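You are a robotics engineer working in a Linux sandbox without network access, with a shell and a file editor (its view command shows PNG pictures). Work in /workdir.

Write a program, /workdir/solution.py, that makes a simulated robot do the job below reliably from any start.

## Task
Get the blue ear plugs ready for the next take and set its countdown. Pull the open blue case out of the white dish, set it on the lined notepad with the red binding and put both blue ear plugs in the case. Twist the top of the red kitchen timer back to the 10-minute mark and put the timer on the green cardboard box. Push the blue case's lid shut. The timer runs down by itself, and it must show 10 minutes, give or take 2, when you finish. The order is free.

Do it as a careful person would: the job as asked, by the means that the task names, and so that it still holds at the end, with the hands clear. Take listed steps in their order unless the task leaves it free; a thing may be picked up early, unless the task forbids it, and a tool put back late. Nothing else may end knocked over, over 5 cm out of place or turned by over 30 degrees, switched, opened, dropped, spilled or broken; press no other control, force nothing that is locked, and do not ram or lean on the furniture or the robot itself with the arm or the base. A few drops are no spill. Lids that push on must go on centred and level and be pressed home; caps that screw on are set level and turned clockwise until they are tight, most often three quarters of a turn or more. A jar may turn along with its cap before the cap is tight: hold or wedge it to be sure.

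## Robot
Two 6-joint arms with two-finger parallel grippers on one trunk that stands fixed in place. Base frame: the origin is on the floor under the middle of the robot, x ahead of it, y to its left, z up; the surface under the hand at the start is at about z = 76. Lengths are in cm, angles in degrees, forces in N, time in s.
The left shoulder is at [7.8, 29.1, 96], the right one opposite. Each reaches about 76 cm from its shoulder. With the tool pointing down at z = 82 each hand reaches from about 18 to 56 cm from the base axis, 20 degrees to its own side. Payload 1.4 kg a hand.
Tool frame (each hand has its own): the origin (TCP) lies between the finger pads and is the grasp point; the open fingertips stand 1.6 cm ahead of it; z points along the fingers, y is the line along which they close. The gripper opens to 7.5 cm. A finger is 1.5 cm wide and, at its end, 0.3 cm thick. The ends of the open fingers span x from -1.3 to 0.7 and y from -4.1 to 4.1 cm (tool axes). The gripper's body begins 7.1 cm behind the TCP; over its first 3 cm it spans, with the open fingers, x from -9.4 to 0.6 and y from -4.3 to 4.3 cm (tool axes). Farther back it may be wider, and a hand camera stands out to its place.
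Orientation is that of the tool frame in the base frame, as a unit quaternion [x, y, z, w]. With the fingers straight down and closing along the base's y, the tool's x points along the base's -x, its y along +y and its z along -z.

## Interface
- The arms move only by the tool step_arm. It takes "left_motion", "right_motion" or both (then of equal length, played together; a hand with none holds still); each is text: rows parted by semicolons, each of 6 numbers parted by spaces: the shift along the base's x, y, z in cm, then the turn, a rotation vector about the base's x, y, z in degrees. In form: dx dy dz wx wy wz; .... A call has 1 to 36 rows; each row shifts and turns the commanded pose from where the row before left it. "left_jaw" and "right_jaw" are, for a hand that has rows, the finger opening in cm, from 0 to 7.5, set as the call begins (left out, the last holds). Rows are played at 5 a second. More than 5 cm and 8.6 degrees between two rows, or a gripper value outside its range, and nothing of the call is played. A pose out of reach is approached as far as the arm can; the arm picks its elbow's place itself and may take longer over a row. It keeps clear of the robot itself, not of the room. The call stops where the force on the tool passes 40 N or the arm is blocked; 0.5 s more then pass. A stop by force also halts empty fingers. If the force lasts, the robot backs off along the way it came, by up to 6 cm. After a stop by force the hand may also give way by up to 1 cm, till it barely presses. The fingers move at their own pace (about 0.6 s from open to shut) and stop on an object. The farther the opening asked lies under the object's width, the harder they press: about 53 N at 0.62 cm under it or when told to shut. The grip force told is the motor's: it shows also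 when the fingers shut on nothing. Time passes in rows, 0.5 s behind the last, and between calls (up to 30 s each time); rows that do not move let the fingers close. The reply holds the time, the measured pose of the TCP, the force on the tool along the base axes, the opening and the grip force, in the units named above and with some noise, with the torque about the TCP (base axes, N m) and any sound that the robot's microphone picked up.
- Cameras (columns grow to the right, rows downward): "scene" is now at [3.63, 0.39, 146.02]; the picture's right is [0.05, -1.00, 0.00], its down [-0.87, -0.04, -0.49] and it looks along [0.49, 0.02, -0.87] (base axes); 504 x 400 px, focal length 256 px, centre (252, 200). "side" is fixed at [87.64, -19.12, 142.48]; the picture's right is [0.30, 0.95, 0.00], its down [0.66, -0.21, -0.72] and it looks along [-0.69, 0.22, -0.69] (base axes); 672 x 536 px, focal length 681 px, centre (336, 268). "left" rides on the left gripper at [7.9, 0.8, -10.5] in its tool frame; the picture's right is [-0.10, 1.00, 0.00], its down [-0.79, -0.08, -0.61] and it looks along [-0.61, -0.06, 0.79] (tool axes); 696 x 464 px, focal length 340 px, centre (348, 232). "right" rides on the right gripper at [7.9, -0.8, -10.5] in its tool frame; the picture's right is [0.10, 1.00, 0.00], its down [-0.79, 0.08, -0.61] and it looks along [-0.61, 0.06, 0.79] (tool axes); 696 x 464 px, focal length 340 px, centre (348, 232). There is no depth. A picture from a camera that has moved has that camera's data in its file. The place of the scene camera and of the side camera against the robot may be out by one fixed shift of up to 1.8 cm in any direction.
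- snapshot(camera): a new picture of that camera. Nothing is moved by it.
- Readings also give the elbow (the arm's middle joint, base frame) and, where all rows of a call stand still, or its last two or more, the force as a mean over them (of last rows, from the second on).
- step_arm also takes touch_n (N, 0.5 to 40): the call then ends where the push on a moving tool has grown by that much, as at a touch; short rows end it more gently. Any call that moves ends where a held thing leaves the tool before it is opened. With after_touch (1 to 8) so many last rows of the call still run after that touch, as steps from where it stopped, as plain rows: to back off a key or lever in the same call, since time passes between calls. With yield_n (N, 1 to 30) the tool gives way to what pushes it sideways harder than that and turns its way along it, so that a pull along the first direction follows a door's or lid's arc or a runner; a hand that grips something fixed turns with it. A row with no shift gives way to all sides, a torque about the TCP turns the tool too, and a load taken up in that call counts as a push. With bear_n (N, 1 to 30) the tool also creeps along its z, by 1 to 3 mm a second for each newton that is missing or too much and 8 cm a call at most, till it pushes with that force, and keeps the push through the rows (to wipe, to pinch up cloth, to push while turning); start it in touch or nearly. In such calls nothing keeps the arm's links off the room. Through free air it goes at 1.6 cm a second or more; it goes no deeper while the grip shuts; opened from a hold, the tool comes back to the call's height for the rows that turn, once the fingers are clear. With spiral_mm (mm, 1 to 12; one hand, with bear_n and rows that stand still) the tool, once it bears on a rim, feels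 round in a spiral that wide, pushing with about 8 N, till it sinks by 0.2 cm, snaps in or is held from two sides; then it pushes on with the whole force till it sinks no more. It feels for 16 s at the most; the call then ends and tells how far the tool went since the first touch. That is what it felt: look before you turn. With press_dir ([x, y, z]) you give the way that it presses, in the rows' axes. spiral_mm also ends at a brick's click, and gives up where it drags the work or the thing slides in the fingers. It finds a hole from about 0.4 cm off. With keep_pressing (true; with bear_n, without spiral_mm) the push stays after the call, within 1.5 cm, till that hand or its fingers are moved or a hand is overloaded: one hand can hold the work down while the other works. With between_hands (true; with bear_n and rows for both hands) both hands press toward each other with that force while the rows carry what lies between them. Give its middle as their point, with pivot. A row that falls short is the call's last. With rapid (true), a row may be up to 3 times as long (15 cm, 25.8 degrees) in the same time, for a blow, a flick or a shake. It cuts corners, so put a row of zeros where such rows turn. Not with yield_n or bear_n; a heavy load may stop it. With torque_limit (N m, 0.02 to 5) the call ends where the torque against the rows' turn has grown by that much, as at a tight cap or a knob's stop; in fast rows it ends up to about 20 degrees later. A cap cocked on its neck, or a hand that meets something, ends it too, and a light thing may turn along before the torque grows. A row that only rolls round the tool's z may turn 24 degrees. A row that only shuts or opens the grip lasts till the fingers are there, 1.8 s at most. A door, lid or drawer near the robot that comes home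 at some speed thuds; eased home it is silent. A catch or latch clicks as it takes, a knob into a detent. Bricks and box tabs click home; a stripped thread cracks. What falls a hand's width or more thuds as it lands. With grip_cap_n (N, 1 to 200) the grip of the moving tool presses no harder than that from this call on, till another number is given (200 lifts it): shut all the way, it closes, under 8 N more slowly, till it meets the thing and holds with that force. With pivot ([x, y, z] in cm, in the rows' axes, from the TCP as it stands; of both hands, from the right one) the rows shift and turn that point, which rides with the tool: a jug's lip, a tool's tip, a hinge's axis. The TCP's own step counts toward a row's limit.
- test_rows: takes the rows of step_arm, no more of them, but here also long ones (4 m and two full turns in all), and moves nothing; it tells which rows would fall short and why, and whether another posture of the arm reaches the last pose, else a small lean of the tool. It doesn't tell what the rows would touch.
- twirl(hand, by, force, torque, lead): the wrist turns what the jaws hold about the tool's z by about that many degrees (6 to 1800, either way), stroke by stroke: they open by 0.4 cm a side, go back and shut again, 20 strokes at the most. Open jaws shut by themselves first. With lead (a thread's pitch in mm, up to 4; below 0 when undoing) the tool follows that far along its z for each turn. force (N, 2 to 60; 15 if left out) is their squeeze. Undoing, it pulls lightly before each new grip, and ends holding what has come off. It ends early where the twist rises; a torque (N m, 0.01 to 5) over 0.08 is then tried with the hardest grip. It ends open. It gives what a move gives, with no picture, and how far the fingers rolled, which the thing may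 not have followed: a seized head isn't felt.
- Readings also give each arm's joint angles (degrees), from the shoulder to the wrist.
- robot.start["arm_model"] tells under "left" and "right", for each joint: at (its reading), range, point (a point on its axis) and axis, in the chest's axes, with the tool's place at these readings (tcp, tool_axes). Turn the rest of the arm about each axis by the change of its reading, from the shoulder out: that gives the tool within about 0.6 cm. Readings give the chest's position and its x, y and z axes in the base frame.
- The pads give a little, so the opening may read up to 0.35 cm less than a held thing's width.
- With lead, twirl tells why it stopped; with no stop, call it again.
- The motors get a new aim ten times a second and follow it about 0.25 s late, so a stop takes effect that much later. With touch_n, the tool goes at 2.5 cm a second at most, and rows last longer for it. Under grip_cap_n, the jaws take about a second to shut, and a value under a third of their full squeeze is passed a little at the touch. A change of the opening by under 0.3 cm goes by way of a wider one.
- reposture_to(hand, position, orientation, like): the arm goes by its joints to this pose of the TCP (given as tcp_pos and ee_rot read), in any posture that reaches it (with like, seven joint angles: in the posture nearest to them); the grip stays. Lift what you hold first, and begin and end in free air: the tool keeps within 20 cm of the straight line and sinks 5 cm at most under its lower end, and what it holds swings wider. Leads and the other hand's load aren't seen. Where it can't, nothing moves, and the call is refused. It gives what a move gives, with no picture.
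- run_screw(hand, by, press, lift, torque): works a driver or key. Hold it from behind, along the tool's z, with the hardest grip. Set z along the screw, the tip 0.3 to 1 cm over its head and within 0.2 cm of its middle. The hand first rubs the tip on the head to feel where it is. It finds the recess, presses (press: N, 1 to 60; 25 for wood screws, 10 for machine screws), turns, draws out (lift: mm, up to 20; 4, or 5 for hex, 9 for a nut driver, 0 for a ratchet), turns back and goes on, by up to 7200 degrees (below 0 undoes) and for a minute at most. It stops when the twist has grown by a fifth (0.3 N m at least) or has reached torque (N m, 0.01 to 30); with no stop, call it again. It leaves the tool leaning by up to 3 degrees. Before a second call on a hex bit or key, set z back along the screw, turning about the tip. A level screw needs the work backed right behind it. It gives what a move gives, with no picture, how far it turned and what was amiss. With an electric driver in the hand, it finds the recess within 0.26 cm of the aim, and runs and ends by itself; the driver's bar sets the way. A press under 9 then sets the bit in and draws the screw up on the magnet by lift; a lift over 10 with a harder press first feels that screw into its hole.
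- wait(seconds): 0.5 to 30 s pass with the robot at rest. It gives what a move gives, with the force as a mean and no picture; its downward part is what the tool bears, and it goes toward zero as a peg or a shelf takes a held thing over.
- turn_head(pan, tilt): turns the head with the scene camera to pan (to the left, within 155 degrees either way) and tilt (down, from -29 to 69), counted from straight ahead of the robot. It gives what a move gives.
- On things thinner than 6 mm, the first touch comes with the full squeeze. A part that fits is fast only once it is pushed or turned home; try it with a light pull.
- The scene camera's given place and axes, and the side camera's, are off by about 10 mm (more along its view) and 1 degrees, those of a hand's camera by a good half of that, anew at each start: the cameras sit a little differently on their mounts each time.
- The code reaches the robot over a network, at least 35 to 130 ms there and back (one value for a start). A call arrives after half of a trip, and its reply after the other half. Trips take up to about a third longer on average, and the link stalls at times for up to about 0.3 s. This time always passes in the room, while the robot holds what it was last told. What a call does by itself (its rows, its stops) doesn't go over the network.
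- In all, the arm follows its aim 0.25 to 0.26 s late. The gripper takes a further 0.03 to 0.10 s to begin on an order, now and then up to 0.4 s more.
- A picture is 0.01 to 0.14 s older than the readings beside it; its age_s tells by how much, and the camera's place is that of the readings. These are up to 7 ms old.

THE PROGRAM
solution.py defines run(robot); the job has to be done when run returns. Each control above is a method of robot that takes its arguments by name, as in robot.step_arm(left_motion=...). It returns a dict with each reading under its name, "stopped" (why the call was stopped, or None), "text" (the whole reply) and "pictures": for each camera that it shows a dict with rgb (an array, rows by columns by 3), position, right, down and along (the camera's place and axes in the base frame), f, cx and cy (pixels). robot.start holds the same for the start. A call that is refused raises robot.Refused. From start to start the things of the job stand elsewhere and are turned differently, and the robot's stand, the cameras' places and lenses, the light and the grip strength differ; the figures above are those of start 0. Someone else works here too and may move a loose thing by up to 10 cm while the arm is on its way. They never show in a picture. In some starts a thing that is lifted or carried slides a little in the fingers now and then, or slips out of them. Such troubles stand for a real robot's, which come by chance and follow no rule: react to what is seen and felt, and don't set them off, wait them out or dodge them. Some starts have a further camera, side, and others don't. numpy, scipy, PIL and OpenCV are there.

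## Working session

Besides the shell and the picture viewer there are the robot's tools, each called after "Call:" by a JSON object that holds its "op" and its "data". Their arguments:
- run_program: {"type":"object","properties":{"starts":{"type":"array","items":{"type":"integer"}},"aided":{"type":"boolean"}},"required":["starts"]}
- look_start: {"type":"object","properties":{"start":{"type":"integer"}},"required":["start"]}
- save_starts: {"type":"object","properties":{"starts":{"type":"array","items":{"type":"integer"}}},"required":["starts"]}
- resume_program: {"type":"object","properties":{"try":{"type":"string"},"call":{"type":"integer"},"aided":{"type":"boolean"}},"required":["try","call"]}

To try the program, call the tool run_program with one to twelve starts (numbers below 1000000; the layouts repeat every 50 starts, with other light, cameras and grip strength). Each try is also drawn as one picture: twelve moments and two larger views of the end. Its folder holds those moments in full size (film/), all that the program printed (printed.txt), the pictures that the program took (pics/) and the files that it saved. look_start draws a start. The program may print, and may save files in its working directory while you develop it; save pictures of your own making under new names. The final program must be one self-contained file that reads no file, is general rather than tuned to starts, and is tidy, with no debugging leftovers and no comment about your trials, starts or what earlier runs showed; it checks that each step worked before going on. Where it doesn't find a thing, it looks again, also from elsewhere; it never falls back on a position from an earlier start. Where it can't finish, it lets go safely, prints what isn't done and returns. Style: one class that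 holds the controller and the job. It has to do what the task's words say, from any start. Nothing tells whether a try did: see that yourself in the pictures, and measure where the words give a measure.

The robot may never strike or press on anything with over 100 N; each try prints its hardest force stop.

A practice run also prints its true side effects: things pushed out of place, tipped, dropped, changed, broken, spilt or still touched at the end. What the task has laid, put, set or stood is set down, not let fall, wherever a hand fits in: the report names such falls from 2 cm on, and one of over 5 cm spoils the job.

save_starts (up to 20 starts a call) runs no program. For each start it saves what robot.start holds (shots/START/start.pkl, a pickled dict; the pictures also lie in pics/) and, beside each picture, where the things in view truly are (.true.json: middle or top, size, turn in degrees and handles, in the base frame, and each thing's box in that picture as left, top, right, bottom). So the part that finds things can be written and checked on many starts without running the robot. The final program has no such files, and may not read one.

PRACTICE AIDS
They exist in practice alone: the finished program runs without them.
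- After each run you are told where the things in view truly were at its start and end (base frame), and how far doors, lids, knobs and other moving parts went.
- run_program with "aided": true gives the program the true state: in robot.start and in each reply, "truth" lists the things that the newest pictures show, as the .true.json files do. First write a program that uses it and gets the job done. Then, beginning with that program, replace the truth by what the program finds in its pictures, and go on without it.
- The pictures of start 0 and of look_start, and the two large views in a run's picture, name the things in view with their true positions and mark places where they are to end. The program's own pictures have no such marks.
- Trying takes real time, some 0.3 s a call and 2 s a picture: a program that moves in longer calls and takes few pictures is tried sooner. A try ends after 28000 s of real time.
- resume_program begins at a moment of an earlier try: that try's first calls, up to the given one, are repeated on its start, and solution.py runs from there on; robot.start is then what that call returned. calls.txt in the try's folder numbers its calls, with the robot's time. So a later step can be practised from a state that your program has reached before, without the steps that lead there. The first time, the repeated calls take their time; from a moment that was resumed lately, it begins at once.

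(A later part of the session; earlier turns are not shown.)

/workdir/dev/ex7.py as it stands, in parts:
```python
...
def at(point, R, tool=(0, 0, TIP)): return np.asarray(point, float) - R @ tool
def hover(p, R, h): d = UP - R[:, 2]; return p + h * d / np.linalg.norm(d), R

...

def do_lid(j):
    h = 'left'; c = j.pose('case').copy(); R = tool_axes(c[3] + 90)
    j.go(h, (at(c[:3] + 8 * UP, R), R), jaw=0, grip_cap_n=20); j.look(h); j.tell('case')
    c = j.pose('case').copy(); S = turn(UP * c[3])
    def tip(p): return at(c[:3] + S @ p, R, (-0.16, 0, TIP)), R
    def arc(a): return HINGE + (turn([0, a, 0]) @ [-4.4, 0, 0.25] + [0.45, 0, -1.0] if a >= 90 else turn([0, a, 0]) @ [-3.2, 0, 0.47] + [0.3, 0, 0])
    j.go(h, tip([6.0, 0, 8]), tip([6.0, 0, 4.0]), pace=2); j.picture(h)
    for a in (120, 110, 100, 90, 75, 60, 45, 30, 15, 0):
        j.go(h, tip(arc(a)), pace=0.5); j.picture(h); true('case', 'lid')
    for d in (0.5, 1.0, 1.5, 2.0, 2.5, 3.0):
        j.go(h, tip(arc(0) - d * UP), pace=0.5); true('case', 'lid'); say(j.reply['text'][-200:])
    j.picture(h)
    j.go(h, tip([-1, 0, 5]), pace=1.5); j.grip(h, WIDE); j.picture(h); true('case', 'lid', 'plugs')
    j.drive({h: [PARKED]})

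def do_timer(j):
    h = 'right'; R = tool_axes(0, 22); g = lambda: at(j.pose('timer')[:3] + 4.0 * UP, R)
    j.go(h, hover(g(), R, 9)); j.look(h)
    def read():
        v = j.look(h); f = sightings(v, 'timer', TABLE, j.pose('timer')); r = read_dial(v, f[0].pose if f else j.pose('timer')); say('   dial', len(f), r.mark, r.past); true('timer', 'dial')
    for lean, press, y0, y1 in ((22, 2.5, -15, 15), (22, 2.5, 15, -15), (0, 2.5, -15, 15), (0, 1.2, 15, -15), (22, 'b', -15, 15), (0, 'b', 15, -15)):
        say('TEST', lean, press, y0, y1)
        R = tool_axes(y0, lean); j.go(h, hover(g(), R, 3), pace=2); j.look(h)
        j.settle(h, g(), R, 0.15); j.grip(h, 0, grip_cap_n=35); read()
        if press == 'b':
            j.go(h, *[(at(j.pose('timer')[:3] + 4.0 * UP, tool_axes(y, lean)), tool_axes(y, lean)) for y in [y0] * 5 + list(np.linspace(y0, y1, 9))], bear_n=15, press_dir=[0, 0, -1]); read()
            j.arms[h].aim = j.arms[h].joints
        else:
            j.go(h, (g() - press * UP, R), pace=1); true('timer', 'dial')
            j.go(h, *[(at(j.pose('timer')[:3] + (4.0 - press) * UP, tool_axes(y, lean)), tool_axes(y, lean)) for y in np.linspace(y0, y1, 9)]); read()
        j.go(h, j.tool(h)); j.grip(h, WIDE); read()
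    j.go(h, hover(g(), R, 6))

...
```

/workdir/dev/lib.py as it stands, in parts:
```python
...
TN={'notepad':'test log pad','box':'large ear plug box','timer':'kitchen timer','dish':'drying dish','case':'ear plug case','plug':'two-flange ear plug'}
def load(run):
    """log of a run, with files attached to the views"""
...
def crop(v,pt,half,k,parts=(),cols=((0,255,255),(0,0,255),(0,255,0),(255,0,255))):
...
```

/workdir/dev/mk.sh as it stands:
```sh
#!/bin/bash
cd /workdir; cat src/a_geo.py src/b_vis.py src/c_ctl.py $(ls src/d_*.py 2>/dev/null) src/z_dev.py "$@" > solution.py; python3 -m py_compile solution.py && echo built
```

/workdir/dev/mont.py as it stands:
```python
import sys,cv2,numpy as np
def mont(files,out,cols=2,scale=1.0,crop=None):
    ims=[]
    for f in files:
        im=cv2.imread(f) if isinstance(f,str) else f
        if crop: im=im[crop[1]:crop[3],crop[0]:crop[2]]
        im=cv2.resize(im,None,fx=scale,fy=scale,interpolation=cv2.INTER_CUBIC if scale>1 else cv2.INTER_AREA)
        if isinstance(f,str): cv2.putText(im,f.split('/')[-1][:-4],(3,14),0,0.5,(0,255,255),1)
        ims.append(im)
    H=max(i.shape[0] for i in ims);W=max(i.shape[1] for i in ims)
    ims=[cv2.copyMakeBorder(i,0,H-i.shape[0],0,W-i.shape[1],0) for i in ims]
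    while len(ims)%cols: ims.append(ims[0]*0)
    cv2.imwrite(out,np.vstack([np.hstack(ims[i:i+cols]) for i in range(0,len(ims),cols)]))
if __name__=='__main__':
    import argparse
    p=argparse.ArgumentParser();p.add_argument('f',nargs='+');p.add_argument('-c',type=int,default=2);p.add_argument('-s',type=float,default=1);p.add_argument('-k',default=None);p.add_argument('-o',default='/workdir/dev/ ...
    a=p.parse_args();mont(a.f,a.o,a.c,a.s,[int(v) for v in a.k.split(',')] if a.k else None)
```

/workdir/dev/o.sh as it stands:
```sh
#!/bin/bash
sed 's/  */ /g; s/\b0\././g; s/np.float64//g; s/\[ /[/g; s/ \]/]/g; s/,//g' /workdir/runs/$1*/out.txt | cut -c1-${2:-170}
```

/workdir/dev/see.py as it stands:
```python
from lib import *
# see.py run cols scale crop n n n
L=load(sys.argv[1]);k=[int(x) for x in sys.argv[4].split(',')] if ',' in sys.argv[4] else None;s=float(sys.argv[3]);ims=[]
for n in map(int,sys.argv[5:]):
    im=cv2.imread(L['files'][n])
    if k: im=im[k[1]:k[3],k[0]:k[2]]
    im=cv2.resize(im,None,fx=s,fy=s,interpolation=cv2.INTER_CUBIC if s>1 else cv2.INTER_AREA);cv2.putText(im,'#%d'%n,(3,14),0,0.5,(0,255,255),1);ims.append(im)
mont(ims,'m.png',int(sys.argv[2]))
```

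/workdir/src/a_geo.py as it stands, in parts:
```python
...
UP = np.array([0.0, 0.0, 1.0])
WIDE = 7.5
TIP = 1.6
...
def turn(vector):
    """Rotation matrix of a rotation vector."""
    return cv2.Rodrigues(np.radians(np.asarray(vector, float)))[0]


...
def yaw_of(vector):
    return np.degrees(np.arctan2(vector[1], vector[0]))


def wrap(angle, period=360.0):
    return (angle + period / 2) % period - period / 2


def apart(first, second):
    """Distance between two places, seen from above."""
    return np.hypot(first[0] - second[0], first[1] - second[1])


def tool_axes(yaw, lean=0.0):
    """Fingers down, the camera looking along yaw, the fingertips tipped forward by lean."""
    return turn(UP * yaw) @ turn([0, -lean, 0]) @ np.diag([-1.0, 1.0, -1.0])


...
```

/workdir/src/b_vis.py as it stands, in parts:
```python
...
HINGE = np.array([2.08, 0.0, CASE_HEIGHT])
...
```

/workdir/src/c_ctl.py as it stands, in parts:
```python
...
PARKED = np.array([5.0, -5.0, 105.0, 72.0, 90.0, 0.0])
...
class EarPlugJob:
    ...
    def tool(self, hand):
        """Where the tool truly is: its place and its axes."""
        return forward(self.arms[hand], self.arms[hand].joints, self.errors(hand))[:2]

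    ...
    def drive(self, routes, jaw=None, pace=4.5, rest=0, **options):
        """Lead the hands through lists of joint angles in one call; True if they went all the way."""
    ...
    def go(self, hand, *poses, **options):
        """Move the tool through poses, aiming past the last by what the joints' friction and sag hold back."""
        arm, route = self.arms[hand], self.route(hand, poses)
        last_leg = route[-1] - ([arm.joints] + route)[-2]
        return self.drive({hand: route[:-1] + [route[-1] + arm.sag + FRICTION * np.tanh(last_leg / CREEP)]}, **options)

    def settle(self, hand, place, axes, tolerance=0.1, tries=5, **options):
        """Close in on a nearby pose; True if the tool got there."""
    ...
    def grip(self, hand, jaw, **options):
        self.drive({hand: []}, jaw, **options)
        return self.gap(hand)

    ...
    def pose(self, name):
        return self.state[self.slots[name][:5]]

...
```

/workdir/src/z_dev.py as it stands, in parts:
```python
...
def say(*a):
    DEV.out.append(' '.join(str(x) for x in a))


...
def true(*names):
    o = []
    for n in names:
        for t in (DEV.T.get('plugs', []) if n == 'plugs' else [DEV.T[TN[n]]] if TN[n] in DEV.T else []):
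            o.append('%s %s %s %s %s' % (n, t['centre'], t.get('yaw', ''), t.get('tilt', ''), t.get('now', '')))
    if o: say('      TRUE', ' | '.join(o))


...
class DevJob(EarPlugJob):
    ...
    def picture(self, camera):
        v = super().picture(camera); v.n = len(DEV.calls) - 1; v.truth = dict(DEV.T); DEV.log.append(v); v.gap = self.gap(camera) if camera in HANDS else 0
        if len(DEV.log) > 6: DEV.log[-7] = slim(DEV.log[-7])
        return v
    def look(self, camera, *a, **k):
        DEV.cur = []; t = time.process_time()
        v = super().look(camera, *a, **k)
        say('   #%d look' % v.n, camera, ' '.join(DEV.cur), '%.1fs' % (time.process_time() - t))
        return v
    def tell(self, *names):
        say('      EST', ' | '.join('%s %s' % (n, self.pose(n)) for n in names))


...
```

```bash
cd /workdir && dev/o.sh 013 160 | sed -n '/#78/,$p' | grep -v '^head\|^chest\|^right\|^left' | head -50; cd dev; python3 see.py 013 3 0.6 - 81 83 85 87 91 95
```

```text
#78 t=66.7 l [38.74 6.1 85.99] y-0 l0 e [.05 .3 -.73] F [.6 -.2 -1.5] gap 7.47 .1 
#79 t=69.7 l [35.88 6.55 86.11] y-91 l0 e [.12 .18 -.33] F [6.3 -5.1 -.1] gap 3.29 .0 
 #80 look left not(2) box(2) cas(4) .3s
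 EST case [35.74 6.64 76.67 179.15 120.48]
#81 t=72.0 l [29.9 6.94 82.22] y-91 l0 e [.32 -.08 .51] F [.9 -1.0 1.6] gap .0 .0 
#83 t=73.4 l [30.78 6.88 82.35] y-91 l-0 e [-.12 -.06 .16] F [-5.2 5.3 .0] gap .0 .1 
 TRUE case [36.5 7.0 77.5] -89.0 0 | lid [33.2 7.0 80.0] 120.2
#85 t=74.5 l [31.43 6.92 82.67] y-91 l-0 e [-.14 .01 .08] F [-4.0 2.7 -.5] gap .0 .1 
 TRUE case [37.0 7.0 77.5] -89.0 0 | lid [33.7 7.0 80.0] 119.9
#87 t=75.6 l [32.14 6.87 82.96] y-91 l0 e [-.15 -.04 .18] F [-2.8 3.3 -.3] gap .0 .0 
 TRUE case [37.6 6.9 77.5] -89.0 0 | lid [34.4 6.9 80.0] 119.8
#89 t=76.7 l [32.9 6.87 83.] y-91 l-0 e [-.16 -.04 .11] F [-3.0 3.5 .1] gap .0 .0 
 TRUE case [38.4 6.9 77.5] -90.0 0 | lid [35.1 6.9 80.0] 119.7
#91 t=77.7 l [33.69 6.82 82.83] y-91 l0 e [-.14 -.07 .15] F [-2.7 1.6 -.5] gap .0 .1 
 TRUE case [39.2 6.8 77.5] -91.0 0 | lid [35.9 6.8 80.0] 119.7
#93 t=78.8 l [34.6 6.84 82.64] y-91 l-0 e [-.05 -.05 .16] F [-3.6 2.9 .9] gap .0 .1 
 TRUE case [40.2 6.8 77.5] -91.0 0 | lid [36.9 6.8 80.0] 119.7
#95 t=79.9 l [35.4 6.86 82.32] y-91 l0 e [-.05 .07 .29] F [-3.8 3.4 .6] gap .0 .0 
 TRUE case [41.0 6.8 77.5] -91.0 0 | lid [37.7 6.8 80.0] 119.7
#97 t=81.0 l [35.89 6.93 81.73] y-91 l0 e [-.19 .16 .29] F [-3.2 2.6 .7] gap .0 .0 
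 TRUE case [41.6 6.8 77.5] -92.0 0 | lid [38.3 6.9 80.0] 119.7
#99 t=82.1 l [36.27 6.86 80.98] y-91 l-0 e [-.23 .1 .26] F [-4.3 2.5 .9] gap .0 .1 
 TRUE case [42.1 6.8 77.5] -91.0 0 | lid [38.9 6.8 80.0] 119.7
#101 t=83.2 l [36.61 6.71 80.21] y-91 l0 e [.06 -.2 .44] F [.3 -1.0 .6] gap .0 .1 
 TRUE case [42.5 6.8 77.3] -91.0 16 | lid [40.0 6.8 80.6] 119.7
#103 t=84.2 l [36.59 6.72 79.71] y-91 l0 e [.21 -.2 .5] F [.2 -.7 1.9] gap .0 .0 
 TRUE case [42.5 6.8 77.3] -91.0 16 | lid [40.0 6.8 80.6] 119.7
99 122.3]
#104 t=85.2 l [36.59 6.71 79.2] y-91 l0 e [.23 -.21 .49] F [-1.7 .7 1.2] gap .0 .0 
 TRUE case [42.5 6.8 77.3] -91.0 16 | lid [40.0 6.8 80.6] 119.7
99 122.3]
#105 t=86.2 l [36.63 6.7 78.75] y-91 l0 e [.25 -.24 .55] F [2.4 -2.5 2.0] gap .0 .0 
 TRUE case [42.5 6.8 77.3] -91.0 16 | lid [40.0 6.8 80.6] 119.7
99 122.3]
#106 t=87.2 l [36.62 6.7 78.29] y-91 l0 e [.28 -.22 .59] F [-1.5 -.5 1.9] gap .0 .2 
 TRUE case [42.5 6.7 77.3] -92.0 15 | lid [40.0 6.8 80.5] 119.6
99 122.3]
#107 t=88.2 l [36.63 6.69 78.24] y-91 l0 e [.29 -.24 1.05] F [-1.3 .4 4.4] gap .0 .0 
 TRUE case [42.5 6.8 77.3] -92.0 15 | lid [40.0 6.8 80.5] 119.6
.3]
#108 t=89.2 l [36.61 6.68 78.17] y-91 l0 e [.27 -.28 1.49] F [-.5 -.6 7.1] gap .0 .1 
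 TRUE case [42.5 6.8 77.3] -92.0 15 | lid [40.0 6.8 80.5] 119.7
.3]
#110 t=90.8 l [36.86 6.81 83.18] y-91 l-0 e [-.17 .17 -.5] F [4.3 -4.2 -2.5] gap .0 .1 
#111 t=92.4 l [36.84 6.86 83.28] y-91 l-0 e [-.19 .22 -.4] F [1.7 -.6 -.3] gap 7.49 .0 
 TRUE case [45.8 6.8 76.8] -89.0 0 | lid [42.5 6.7 79.3] 118.7 | plugs [45.8 7.1 76.7] 173.0 20 | plugs [46.0 6.0 76.7] -169.0 16 
#113 t=95.7 l [29.6 27.82 99.23] y-3 l4 e [.32 -.03 .] F [4.4 .0 1.9] gap 7.49 .0 Traceback (most recent call last):
  File "/workdir/dev/see.py", line 5, in <module>
    im=cv2.imread(L['files'][n])
                  ~~~~~~~~~~^^^
KeyError: 81
```

```bash
cd /workdir && python3 - <<'E'
s=open('dev/ex7.py').read()
a=s.index('def do_lid'); b=s.index('def do_timer')
s=s[:a]+'''def do_lid(j):
    h = 'left'; c = j.pose('case').copy(); y = c[3] + 180
    def onlid(a, p): return c[:3] + turn(UP * c[3]) @ (HINGE + turn([0, a, 0]) @ p)
    def rim(a, lean): R = tool_axes(c[3] + 180, lean); return at(onlid(a, [-2.08, 0, 0.2]), R, (-0.3, 0, 0.8)), R
    for l0, l1 in ((30, -15), (30, 0)):
        a0 = c[4]
        j.go(h, hover(*rim(a0, l0), 4), jaw=5.4); j.look(h); j.tell('case'); c = j.pose('case').copy(); a0 = c[4]
        j.settle(h, *rim(a0, l0), 0.15); j.look(h); j.tell('case'); true('case', 'lid')
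        j.grip(h, 0, grip_cap_n=15); j.picture(h); true('case', 'lid')
        for l in np.linspace(l0, l1, 4)[1:]:
            j.go(h, rim(a0 + l - l0, l)); j.picture(h); true('case', 'lid')
        j.grip(h, 5.4); true('case', 'lid')
        j.go(h, hover(*j.tool(h), 4)); j.state[j.slots['case'][4]] += l1 - l0; j.look(h); j.tell('case'); c = j.pose('case').copy()
    R = tool_axes(c[3] + 180, 15)
    def tip(a, d=0): return at(onlid(a, [-3.3, 0, 0.47]) - d * UP, R, (-0.5, 0, TIP)), R
    j.go(h, tip(c[4], -3), jaw=0, grip_cap_n=200); j.look(h); j.tell('case'); c = j.pose('case').copy()
    for a in np.linspace(c[4], 0, 5):
        j.go(h, tip(a), pace=0.5); j.picture(h); true('case', 'lid')
    for d in (0.5, 1.0, 1.5, 2.0, 2.5, 3.0, 4.0):
        j.go(h, tip(0, d), pace=0.5); true('case', 'lid'); say('TXT', [l for l in j.reply['text'].split('\\n') if 'ound' in l or 'lick' in l])
    j.picture(h)
    j.go(h, tip(0, -3), pace=1.5); j.grip(h, WIDE); j.picture(h); true('case', 'lid', 'plugs')
    j.drive({h: [PARKED]})

'''+s[b:]
open('dev/ex8.py','w').write(s)
E
dev/mk.sh dev/ex8.py
```

```text
built
```

Call:
{"op": "run_program", "data": {"starts": [22], "aided": true}}

```text
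start 22: the program ran to its end; ended at 111 s after 133 calls; force stops 0; side effects: none; picture: runs/014_start22/film.png
truly, at the start (base frame, cm): ear plug case middle [50.0, 14.0, 77.6], turned -90.0 degrees; test log pad middle [36.3, 6.3, 76.3], turned 179.0 degrees; two-flange ear plug middle [35.0, 26.0, 76.6], turned 130.0 degrees; two-flange ear plug middle [22.1, 15.2, 76.6], turned 173.0 degrees; dial middle [36.0, -10.0, 80.8], turned to 104.2 degrees (shut 0.0, open 355.0); kitchen timer middle [36.0, -10.0, 77.7], turned -90.0 degrees; large ear plug box middle [51.3, -14.4, 77.3], turned -167.0 degrees; ear plug case lid middle [46.7, 14.0, 80.1], turned to 120.0 degrees (shut 0.0, open 170.0); drying dish middle [50.0, 14.0, 77.2], turned -90.0 degrees; table tripod middle [50.1, -37.7, 94.2], turned -90.0 degrees; pocket camera middle [50.0, -40.1, 109.4], turned -112.0 degrees; camera swivel arm middle [50.6, -38.5, 114.3], turned to -0.0 degrees (shut -90.0, open 90.0); camera head middle [50.3, -39.5, 114.6], turned to -0.0 degrees (shut -45.0, open 45.0); mobile phone middle [45.3, -45.4, 108.4], turned -112.0 degrees; camera cable middle [61.4, -33.1, 89.2]; right mouse button middle [64.8, -20.4, 78.5], slid to -0.0 (shut 0.0, open 0.1)
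truly, at the end (base frame, cm): ear plug case middle [37.1, 6.4, 77.5], turned -88.0 degrees; test log pad middle [36.3, 6.3, 76.3], turned 179.0 degrees; two-flange ear plug middle [37.5, 6.5, 77.4], turned 172.0 degrees; two-flange ear plug middle [37.3, 5.5, 77.5], turned -164.0 degrees; dial middle [36.0, -10.0, 80.8], turned to 93.1 degrees (shut 0.0, open 355.0); kitchen timer middle [36.0, -10.0, 77.7], turned -90.0 degrees; large ear plug box middle [51.3, -14.4, 77.3], turned -167.0 degrees; ear plug case lid middle [37.2, 6.4, 78.7], turned to -0.0 degrees (shut 0.0, open 170.0); table tripod middle [50.1, -37.7, 94.2], turned -90.0 degrees; camera swivel arm middle [50.6, -38.5, 114.3], turned to -0.0 degrees (shut -90.0, open 90.0); camera head middle [50.3, -39.5, 114.6], turned to -0.0 degrees (shut -45.0, open 45.0); drying dish middle [50.0, 14.0, 77.2], turned -90.0 degrees; camera cable middle [61.4, -33.1, 89.2]; laptop power plug middle [66.3, -26.8, 83.8], turned -154.0 degrees; right mouse button middle [64.8, -20.4, 78.5], slid to -0.0 (shut 0.0, open 0.1); mouse wheel middle [65.5, -21.6, 78.4], turned to -0.0 degrees (shut 0.0, open 360.0)
truly, parts that move: dial turns from 0 (shut) to 355 (open) degrees: 104.2 at the start, 93.1 to 104.2 on the way, 93.1 at the end; ear plug case lid turns from 0 (shut) to 170 (open) degrees: 120 at the start, -0 to 120.2 on the way, -0 at the end; camera swivel arm turns from -90 (shut) to 90 (open) degrees: -0 at the start, -0 to -0 on the way, -0 at the end; camera head turns from -45 (shut) to 45 (open) degrees: -0 at the start, -0 to -0 on the way, -0 at the end; right mouse button slides from 0 (shut) to 1 (open) mm: -0 at the start, -0 to -0 on the way, -0 at the end; mouse wheel turns from 0 (shut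) to 360 (open) degrees: -0 at the start, -0 to -0 on the way, -0 at the end; ear plug case lid turns from 0 (shut) to 170 (open) degrees: 120 at the start, 120 to 120 on the way, 120 at the end; ear plug case lid turns from 0 (shut) to 170 (open) degrees: 26 at the start, 26 to 26 on the way, 26 at the end
```

```bash
cd /workdir && dev/o.sh 014 160 | tail -n 95
```

```text
 settle [.07 -.08 .38]
#68 t=59.5 l [34.99 5.81 79.89] y0 l-0 e [.24 -.17 .97] F [-.2 -1.3 4.5] gap .87 7.8 
 settle [.07 -.08 .39]
 TRUE plugs [36.5 7.1 77.7] 171.0 31 | plugs [36.3 5.9 78.7] -180.0 8 | case [36.1 7.0 77.6] -88.0 2 
#70 t=60.6 l [35. 5.76 79.88] y0 l-0 e [.25 -.22 .97] F [.8 .0 4.0] gap 1.46 .1 
 TRUE plugs [36.5 7.1 77.6] 172.0 25 | plugs [36.3 6.0 77.6] -163.0 25 | case [36.1 7.0 77.5] -88.0 0 
#72 t=61.9 l [34.73 5.9 80.57] y-0 l-1 e [-.45 .2 -.7] F [5.2 -3.3 -3.0] gap 1.46 .1 
#74 t=62.9 l [37.93 6.01 85.16] y0 l0 e [-.09 .01 .38] F [-5.9 3.6 -.5] gap 7.5 .0 
 #75 look left not(1) box(0) tim(0) cas(11) .3s
 TRUE plugs [36.4 7.1 77.5] 172.0 24 | plugs [36.3 6.1 77.6] -163.0 25 | case [36.0 7.0 77.5] -88.0 0 
#76 t=64.3 l [39.06 5.98 80.84] y-0 l0 e [.31 -.21 .78] F [-1.5 -.1 2.6] gap 7.5 .1 
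 #77 look left not(0) box(1) cas(9) .3s
#78 t=65.7 l [38.16 6.14 86.07] y-0 l0 e [.15 .3 -.62] F [6.0 -4.2 -.9] gap 7.5 .0 
#79 t=67.0 l [30.07 6.57 84.25] y-1 l30 e [-.01 -.01 -.34] F [2.5 -3.9 -.5] gap 5.7 .1 
 #80 look left not(1) box(4) tim(0) cas(3) .4s
 EST case [35.09 6.67 76.7 179.24 120.65]
#81 t=69.0 l [31.07 6.74 80.54] y-1 l30 e [.07 -.2 .56] F [-1.4 .5 2.1] gap 5.4 .1 
 settle [-.05 .02 -.]
 #82 look left not(1) box(0) tim(1) cas(2) .4s
 EST case [35.09 6.71 76.7 179.84 120.42]
 TRUE case [36.0 7.0 77.5] -88.0 0 | lid [32.7 6.8 80.0] 120.2
#83 t=71.5 l [30.99 6.81 80.43] y-1 l30 e [-.01 -.13 .39] F [-.4 .9 1.1] gap 3.72 14.0 
 TRUE case [36.1 7.0 77.5] -89.0 0 | lid [32.8 6.9 80.0] 120.2
#85 t=72.6 l [31.75 6.76 80.89] y-1 l15 e [-.05 -.01 .35] F [-4.0 3.4 -1.1] gap 3.72 14.8 
 TRUE case [36.2 6.9 77.5] -89.0 1 | lid [33.4 6.9 80.3] 104.8
#87 t=73.7 l [32.41 6.76 81.18] y-1 l0 e [-.11 -. .43] F [-4.5 3.4 .9] gap 3.72 14.5 
 TRUE case [36.2 6.9 77.6] -88.0 2 | lid [33.9 6.8 80.4] 89.2
#89 t=74.8 l [33.07 6.79 81.33] y-1 l-15 e [-.19 .04 .57] F [-6.8 3.4 1.7] gap 3.72 14.7 
 TRUE case [36.2 6.9 77.7] -89.0 4 | lid [34.4 6.8 80.4] 71.3
#91 t=75.8 l [33.1 6.78 81.25] y-1 l-15 e [-.17 .03 .49] F [-2.5 .4 1.5] gap 5.42 .0 
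 TRUE case [36.2 6.9 77.5] -89.0 0 | lid [34.6 6.8 80.4] 71.3
#92 t=76.8 l [33.48 6.84 84.91] y-1 l-15 e [-.44 .13 -.62] F [3.6 -3.7 -1.9] gap 5.42 .1 
 #93 look left not(3) box(0) tim(1) cas(8) .3s
 EST case [35.14 6.75 76.69 180.01 73.31]
#94 t=79.0 l [31.72 6.79 84.89] y0 l30 e [-.11 .15 -.09] F [3.8 -4.6 -1.1] gap 5.42 .1 
 #95 look left not(1) box(1) tim(0) cas(4) .3s
 EST case [35.19 6.76 76.7 179.96 71.63]
#96 t=81.0 l [32.67 6.94 80.77] y-0 l30 e [-.12 -. .44] F [1.8 -1.4 .4] gap 5.42 .1 
 settle [-.24 .18 -.12]
#97 t=81.8 l [32.87 6.8 80.87] y-0 l30 e [-.15 .09 .3] F [-2.5 2.6 .5] gap 5.42 .0 
 settle [-.04 .03 -.02]
 #98 look left not(3) box(1) tim(1) cas(2) .3s
 EST case [35.21 6.78 76.71 179.9 71.81]
 TRUE case [36.2 6.9 77.5] -89.0 0 | lid [34.6 6.8 80.4] 71.3
#99 t=84.2 l [32.82 6.66 80.92] y-0 l30 e [-.14 .08 .31] F [-2.5 1.2 .8] gap 3.7 14.4 
 TRUE case [36.3 6.8 77.6] -88.0 2 | lid [34.6 6.7 80.4] 69.7
#101 t=85.2 l [33.47 6.65 80.92] y0 l20 e [-. -.13 .44] F [-2.2 1.5 1.7] gap 3.7 15.1 
 TRUE case [36.5 6.7 77.6] -87.0 1 | lid [35.2 6.7 80.3] 60.8
#103 t=86.3 l [33.9 6.66 80.84] y-0 l10 e [.01 -.12 .47] F [-6.4 3.7 1.4] gap 3.7 15.1 
 TRUE case [36.5 6.7 77.6] -88.0 2 | lid [35.5 6.7 80.1] 49.3
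#105 t=87.4 l [34.29 6.71 80.74] y0 l0 e [-.02 -.07 .56] F [-4.9 2.6 1.4] gap 3.7 14.5 
 TRUE case [36.4 6.8 77.6] -87.0 4 | lid [35.7 6.7 79.9] 37.9
#107 t=88.5 l [34.29 6.73 80.75] y-0 l0 e [-.02 -.05 .57] F [-3.8 1.5 .8] gap 5.42 .1 
 TRUE case [36.4 6.8 77.5] -87.0 0 | lid [35.9 6.7 79.9] 37.9
#108 t=89.5 l [34.28 6.74 84.73] y-0 l0 e [-.29 .22 -.41] F [.2 .5 -2.2] gap 5.42 .1 
 #109 look left not(1) box(0) tim(0) cas(6) .4s
 EST case [35.28 6.78 76.7 179.92 40.89]
#110 t=91.4 l [34.56 6.76 85.28] y-0 l15 e [-.06 .17 -.18] F [3.6 -2.4 -1.1] gap .0 38.3 
 #111 look left not(1) box(1) tim(1) dis(0) cas(7) .4s
 EST case [35.36 6.77 76.7 179.98 41.08]
#112 t=94.1 l [34.52 6.86 82.1] y-0 l15 e [.05 .11 .46] F [-.6 .8 1.0] gap .0 38.3 
 TRUE case [36.4 6.8 77.5] -87.0 0 | lid [35.9 6.7 79.8] 35.6
#114 t=95.2 l [34.83 6.9 81.59] y0 l15 e [-.41 .2 .16] F [-3.4 3.0 .6] gap .0 38.5 
 TRUE case [36.5 6.7 77.5] -88.0 0 | lid [36.2 6.7 79.6] 27.5
#116 t=96.3 l [35.16 6.84 81.26] y0 l15 e [-.38 .14 .34] F [-2.2 -.2 .4] gap .0 37.8 
 TRUE case [36.6 6.7 77.5] -88.0 0 | lid [36.4 6.7 79.3] 19.4
#118 t=97.3 l [35.52 6.78 80.75] y0 l15 e [-.07 -.04 .52] F [-1.9 1.0 .7] gap .0 37.9 
 TRUE case [36.6 6.7 77.5] -88.0 0 | lid [36.6 6.7 78.8] 4.9
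#120 t=98.4 l [35.67 6.71 80.53] y0 l15 e [.02 -.16 .95] F [-1.7 .2 3.4] gap .0 38.1 {'heard': 'click'}
 TRUE case [36.6 6.7 77.5] -88.0 0 | lid [36.7 6.7 78.6] -.0
#122 t=99.6 l [35.69 6.64 80.48] y0 l15 e [.09 -.27 1.43] F [-.5 .1 7.0] gap .0 37.5 
 TRUE case [36.7 6.7 77.5] -88.0 0 | lid [36.7 6.7 78.6] -.0
TXT []
#123 t=100.5 l [35.78 6.63 80.39] y-0 l15 e [.18 -.3 1.86] F [-1.1 -.2 10.2] gap .0 37.8 
 TRUE case [36.7 6.6 77.5] -88.0 0 | lid [36.8 6.6 78.6] -.0
TXT []
#124 t=101.5 l [35.87 6.61 80.33] y-0 l16 e [.3 -.3 2.3] F [-5.2 2.5 12.2] gap .0 38.3 
 TRUE case [36.8 6.6 77.5] -88.0 0 | lid [36.9 6.6 78.6] -.0
TXT []
#125 t=102.5 l [35.92 6.5 80.29] y-0 l16 e [.36 -.37 2.78] F [-2.4 1.8 13.8] gap .0 38.2 
 TRUE case [36.9 6.5 77.5] -88.0 0 | lid [37.0 6.5 78.6] -.0
TXT []
#126 t=103.5 l [35.98 6.38 80.24] y-0 l16 e [.39 -.55 3.23] F [-3.3 2.1 16.6] gap .0 37.7 
 TRUE case [37.0 6.5 77.5] -88.0 0 | lid [37.1 6.4 78.6] -.0
TXT []
#127 t=104.5 l [36.1 6.38 80.17] y-0 l16 e [.52 -.59 3.67] F [-4.9 2.3 19.1] gap .0 37.9 
 TRUE case [37.1 6.4 77.5] -88.0 0 | lid [37.2 6.4 78.6] -.0
TXT []
#128 t=105.7 l [36.24 6.25 80.07] y-0 l16 e [.69 -.68 4.59] F [-5.4 3.6 25.3] gap .0 38.0 
 TRUE case [37.2 6.3 77.5] -88.0 0 | lid [37.3 6.3 78.6] -.0
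TXT []
#130 t=107.6 l [35.6 6.76 83.13] y-0 l15 e [-.43 .21 -.5] F [.3 -.4 -2.0] gap .0 37.7 
#131 t=108.8 l [35.65 6.76 83.24] y-0 l15 e [-.39 .22 -.39] F [.0 .3 -1.9] gap 7.5 .1 
 TRUE case [37.1 6.4 77.5] -88.0 0 | lid [37.2 6.4 78.7] -.0 | plugs [37.5 6.5 77.4] 172.0 20 | plugs [37.3 5.5 77.5] -164.0 21 
#133 t=110.9 l [29.06 28.19 99.23] y-3 l5 e [.13 .15 .1] F [3.9 -1.2 2.1] gap 7.5 .0 
```

```bash
cd /workdir/dev && cat common.py && cat t_find.py && cat > lay.py <<'E'
from lib import *
import os
for s in range(40):
    T={};P={}
    for f in glob.glob(f'/workdir/shots/{s}/pics/*.true.json'):
        d=json.load(open(f)); d=d if isinstance(d,list) else d.get('things',d)
        for t in d:
            if t['centre'][0]>74: continue
            if t['name']==TN['plug']: P[tuple(t['centre'])]=t
            else: T[t['name']]=t
    def rr(t,rel=False):
        c=np.array(t['centre']);o='(%2.0f,%3.0f)'%tuple(c[:2])
        for h,y in (('L',30),('R',-30)):
            o+=' %s%2.0f'%(h,apart(c,[6,y]))
            if rel: o+='/%3.0f'%wrap(t['yaw']-yaw_of(c-[6,y,0]),180)
        return o
    print('%2d'%s,'case',rr(T[TN['case']])[:12],'pad',rr(T[TN['notepad']]),'|',' | '.join(rr(t,1) for t in P.values()),'| box',rr(T[TN['box']]))
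E
OMP_NUM_THREADS=1 python3 lay.py
```

```text
import json,pickle,glob,os,numpy as np
def truth(s):
    T={}
    for f in glob.glob(f'/workdir/shots/{s}/pics/*.true.json'):
        for t in json.load(open(f))['things']:
            k=(t['name'],tuple(t['centre']))
            T[k]=t
    return list(T.values())
def start(s): return pickle.load(open(f'/workdir/shots/{s}/start.pkl','rb'))
from lib import *
t0=time.time()
for s in range(0,40,2):
    d=start(s);T=truth(s)
    for c in ('scene','left','right'):
        v=open_picture(d['pictures'][c]);o=[]
        for n in KINDS:
            for f in sightings(v,n,76+(0.8 if n=='case' else 0)):
                tt=[t for t in T if t['name']==TN[n]]
                if not tt: continue
                t=min(tt,key=lambda t:apart(t['centre'],f.pose)); e=apart(t['centre'],f.pose)
                o.append('%s%s %.1f %s(%.1f %.1f)'%('!!' if e>5 else '',n[:3],e,'%d'%wrap(f.pose[3]-t['yaw'],180 if n=='box' else 360) if n not in('timer','dish') else '',f.share,f.cover))
        print(s,c[0],' | '.join(o))
print((time.time()-t0)/60)
 0 case (55,  9) L53 pad (40, 21) L35 R61 | (30,  0) L38/ 28 R38/-76 | (24,-10) L43/ -6 R27/ 59 | box (45,-25) L67 R39
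 1 case (55,  9) L53 pad (39,  3) L43 R46 | (34, 14) L32/ 23 R52/-64 | (26,  4) L33/-78 R40/ -9 | box (59, -7) L64 R57
 2 case (55,  4) L55 pad (42,  0) L46 R47 | (39, 13) L37/ 51 R55/-29 | (29, -9) L45/-69 R31/  9 | box (51,-30) L75 R45
 3 case (55, 14) L52 pad (40,  2) L44 R47 | (36, 22) L31/-70 R60/ 35 | (29, -8) L44/ 49 R32/-55 | box (66, -7) L71 R65
 4 case (60,  4) L60 pad (45, -1) L50 R48 | (41, 15) L38/ 72 R57/ -3 | (32,-14) L51/  8 R30/-82 | box (70,-18) L80 R65
 5 case (55,  9) L53 pad (40, 13) L38 R54 | (24, 16) L23/-38 R49/ 35 | (39, -8) L50/-26 R40/ 71 | box (55,-25) L74 R49
 6 case (55,  9) L53 pad (35, 18) L32 R56 | (32, -3) L42/-43 R38/ 40 | (26, -7) L43/-89 R31/-18 | box (59, -7) L65 R58
 7 case (54, 17) L49 pad (35, 13) L34 R52 | (43, -3) L50/ 20 R45/-58 | (36,-13) L52/ 58 R34/-28 | box (65,  2) L65 R67
 8 case (50,  9) L49 pad (34, 10) L35 R49 | (24, 12) L25/ 66 R46/-46 | (21,-12) L44/-68 R24/-10 | box (54,-14) L65 R50
 9 case (60,  4) L60 pad (43, -6) L51 R44 | (38,  6) L40/-77 R48/ 17 | (34,-10) L48/ 55 R34/-36 | box (61,-14) L70 R57
10 case (55, 14) L52 pad (30, 19) L26 R54 | (40, 24) L34/ 29 R64/-39 | (29,  5) L34/ 33 R42/-72 | box (58,-22) L73 R52
11 case (60,  4) L60 pad (47,  6) L47 R55 | (27,  1) L36/-82 R37/-12 | (44, -7) L53/-22 R44/ 83 | box (60,-17) L72 R55
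12 case (60,  9) L58 pad (42, 22) L37 R63 | (43,  1) L47/-52 R48/ 50 | (26,  0) L36/ 18 R36/ 86 | box (57,-13) L67 R54
13 case (60, 14) L56 pad (42,  4) L45 R50 | (42, 20) L38/ 78 R61/  8 | (36, 15) L34/-70 R54/ 28 | box (65,-15) L74 R61
14 case (55,  9) L53 pad (40,  3) L43 R47 | (27, 20) L23/-36 R54/ 50 | (23, -1) L35/ -1 R34/ 56 | box (60,-22) L75 R55
15 case (50,  9) L49 pad (35, 14) L33 R53 | (29, -2) L39/ 66 R36/-38 | (20,-10) L42/ -4 R25/ 51 | box (60,-10) L67 R57
16 case (60,  9) L58 pad (45, 16) L41 R60 | (45,  3) L48/ 85 R51/ 10 | (46, -7) L55/ 74 R46/  1 | box (56,-18) L69 R51
17 case (55,  4) L55 pad (32, -2) L42 R38 | (26, 16) L25/-21 R50/ 58 | (21,  3) L31/ 48 R36/-78 | box (52,-16) L65 R48
18 case (60,  9) L58 pad (44,  5) L46 R52 | (34, 22) L29/-24 R60/ 79 | (26, -9) L44/ 54 R29/-55 | box (64,-10) L71 R62
19 case (55,  4) L55 pad (41,  4) L44 R49 | (36, 16) L33/-19 R55/ 80 | (27,  6) L32/-59 R42/ 13 | box (63,-13) L72 R59
20 case (55,  9) L53 pad (39,  3) L43 R47 | (41, 21) L36/ -1 R61/-72 | (21,  7) L27/-85 R40/-29 | box (62,-23) L77 R56
21 case (55,  9) L53 pad (42, 23) L37 R64 | (43, 12) L41/ 87 R56/ 13 | (26,  4) L33/-36 R39/ 33 | box (52, -9) L60 R50
22 case (50, 14) L47 pad (36,  6) L38 R47 | (35, 26) L29/-42 R63/ 67 | (22, 15) L22/ 36 R48/-77 | box (51,-14) L63 R48
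23 case (55, 14) L52 pad (41,  7) L42 R50 | (33, 22) L28/-81 R59/ 19 | (24,  9) L27/-28 R43/ 37 | box (54, -8) L61 R53
24 case (55, 14) L52 pad (40, 16) L37 R57 | (25, 22) L21/ -4 R55/ 84 | (44,  4) L46/ 78 R51/  1 | box (60, -6) L65 R59
25 case (50,  9) L49 pad (35,  4) L39 R45 | (22,  7) L28/ 38 R41/-84 | (26,  4) L32/ 59 R39/-54 | box (56,-10) L64 R54
26 case (50, 14) L47 pad (24, 17) L23 R50 | (22,  6) L29/-44 R40/ 15 | (26, -2) L37/ 31 R34/-83 | box (57, -6) L63 R56
27 case (60, 14) L56 pad (45, 11) L43 R57 | (28, 10) L30/-84 R46/ -6 | (26,  2) L35/-15 R38/ 53 | box (57,-24) L74 R52
28 case (60,  9) L58 pad (43, 15) L40 R58 | (33, 15) L31/  7 R52/-81 | (44, -5) L52/ 79 R45/  3 | box (63,-13) L72 R60
29 case (60,  4) L60 pad (46,  4) L48 R52 | (37, 10) L37/-42 R51/ 53 | (40, -6) L50/-15 R42/ 83 | box (53,-32) L78 R47
30 case (55,  4) L55 pad (41,  3) L44 R48 | (36, 16) L33/ 75 R55/ -6 | (25, -2) L37/ 42 R34/-74 | box (51,-26) L72 R45
31 case (60,  9) L58 pad (45,  3) L47 R51 | (25,  1) L34/-55 R37/ 10 | (41, -7) L51/ 72 R41/ -8 | box (50,-28) L73 R44
32 case (50,  9) L49 pad (32,  5) L36 R43 | (20,  4) L30/-13 R37/ 39 | (25,-13) L47/-16 R25/ 57 | box (51, -4) L57 R52
33 case (55,  4) L55 pad (40,  3) L43 R48 | (30, -0) L38/  1 R38/ 77 | (30,-14) L50/-42 R28/ 42 | box (62,-16) L72 R58
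34 case (60, 14) L56 pad (44, 12) L42 R57 | (34, 23) L29/ 77 R60/  1 | (40,  4) L43/-19 R47/ 78 | box (62,-11) L69 R59
35 case (60,  9) L58 pad (44,  9) L43 R55 | (38, 20) L33/ 40 R60/-35 | (30, -5) L43/-22 R35/ 57 | box (59,-20) L73 R54
36 case (55, 14) L52 pad (37, 16) L34 R55 | (36,  3) L40/-89 R44/  1 | (31,  4) L36/ 40 R42/-60 | box (56,-12) L65 R53
37 case (55,  9) L53 pad (41,  5) L43 R49 | (22, 17) L20/ 72 R50/-40 | (25, 11) L27/-20 R45/ 50 | box (56,-12) L65 R53
38 case (60,  4) L60 pad (43,  8) L43 R53 | (30, 12) L31/ 57 R48/-40 | (27,  1) L36/-40 R37/ 29 | box (59,-33) L82 R53
39 case (55,  9) L53 pad (38,  4) L42 R47 | (26,  4) L32/-78 R39/-11 | (20,  6) L28/ 43 R39/-86 | box (57,-12) L66 R54
```

```bash
cd /workdir/dev && cat > t_in.py <<'E'
from lib import *
ims=[]
for run,ns in (('012',(38,40,49,51,64,66,74,76)),('014',(49,51,75,77))):
    L=load(run)
    for n in ns:
        if n not in L['by']: n=min(L['by'],key=lambda k:abs(k-n))
        v=L['by'][n]
        p=v.found['case'].pose[:3] if hasattr(v,'found') and 'case' in v.found else [35,6.3,76.7]
        im=crop(v,np.array(p)+[0,0,1.5],80,2)
        ims.append(np.clip(255*(im/255.)**0.6,0,255).astype(np.uint8))
mont(ims,'m.png',4)
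E
OMP_NUM_THREADS=1 python3 t_in.py
```

```text
(no output)
```

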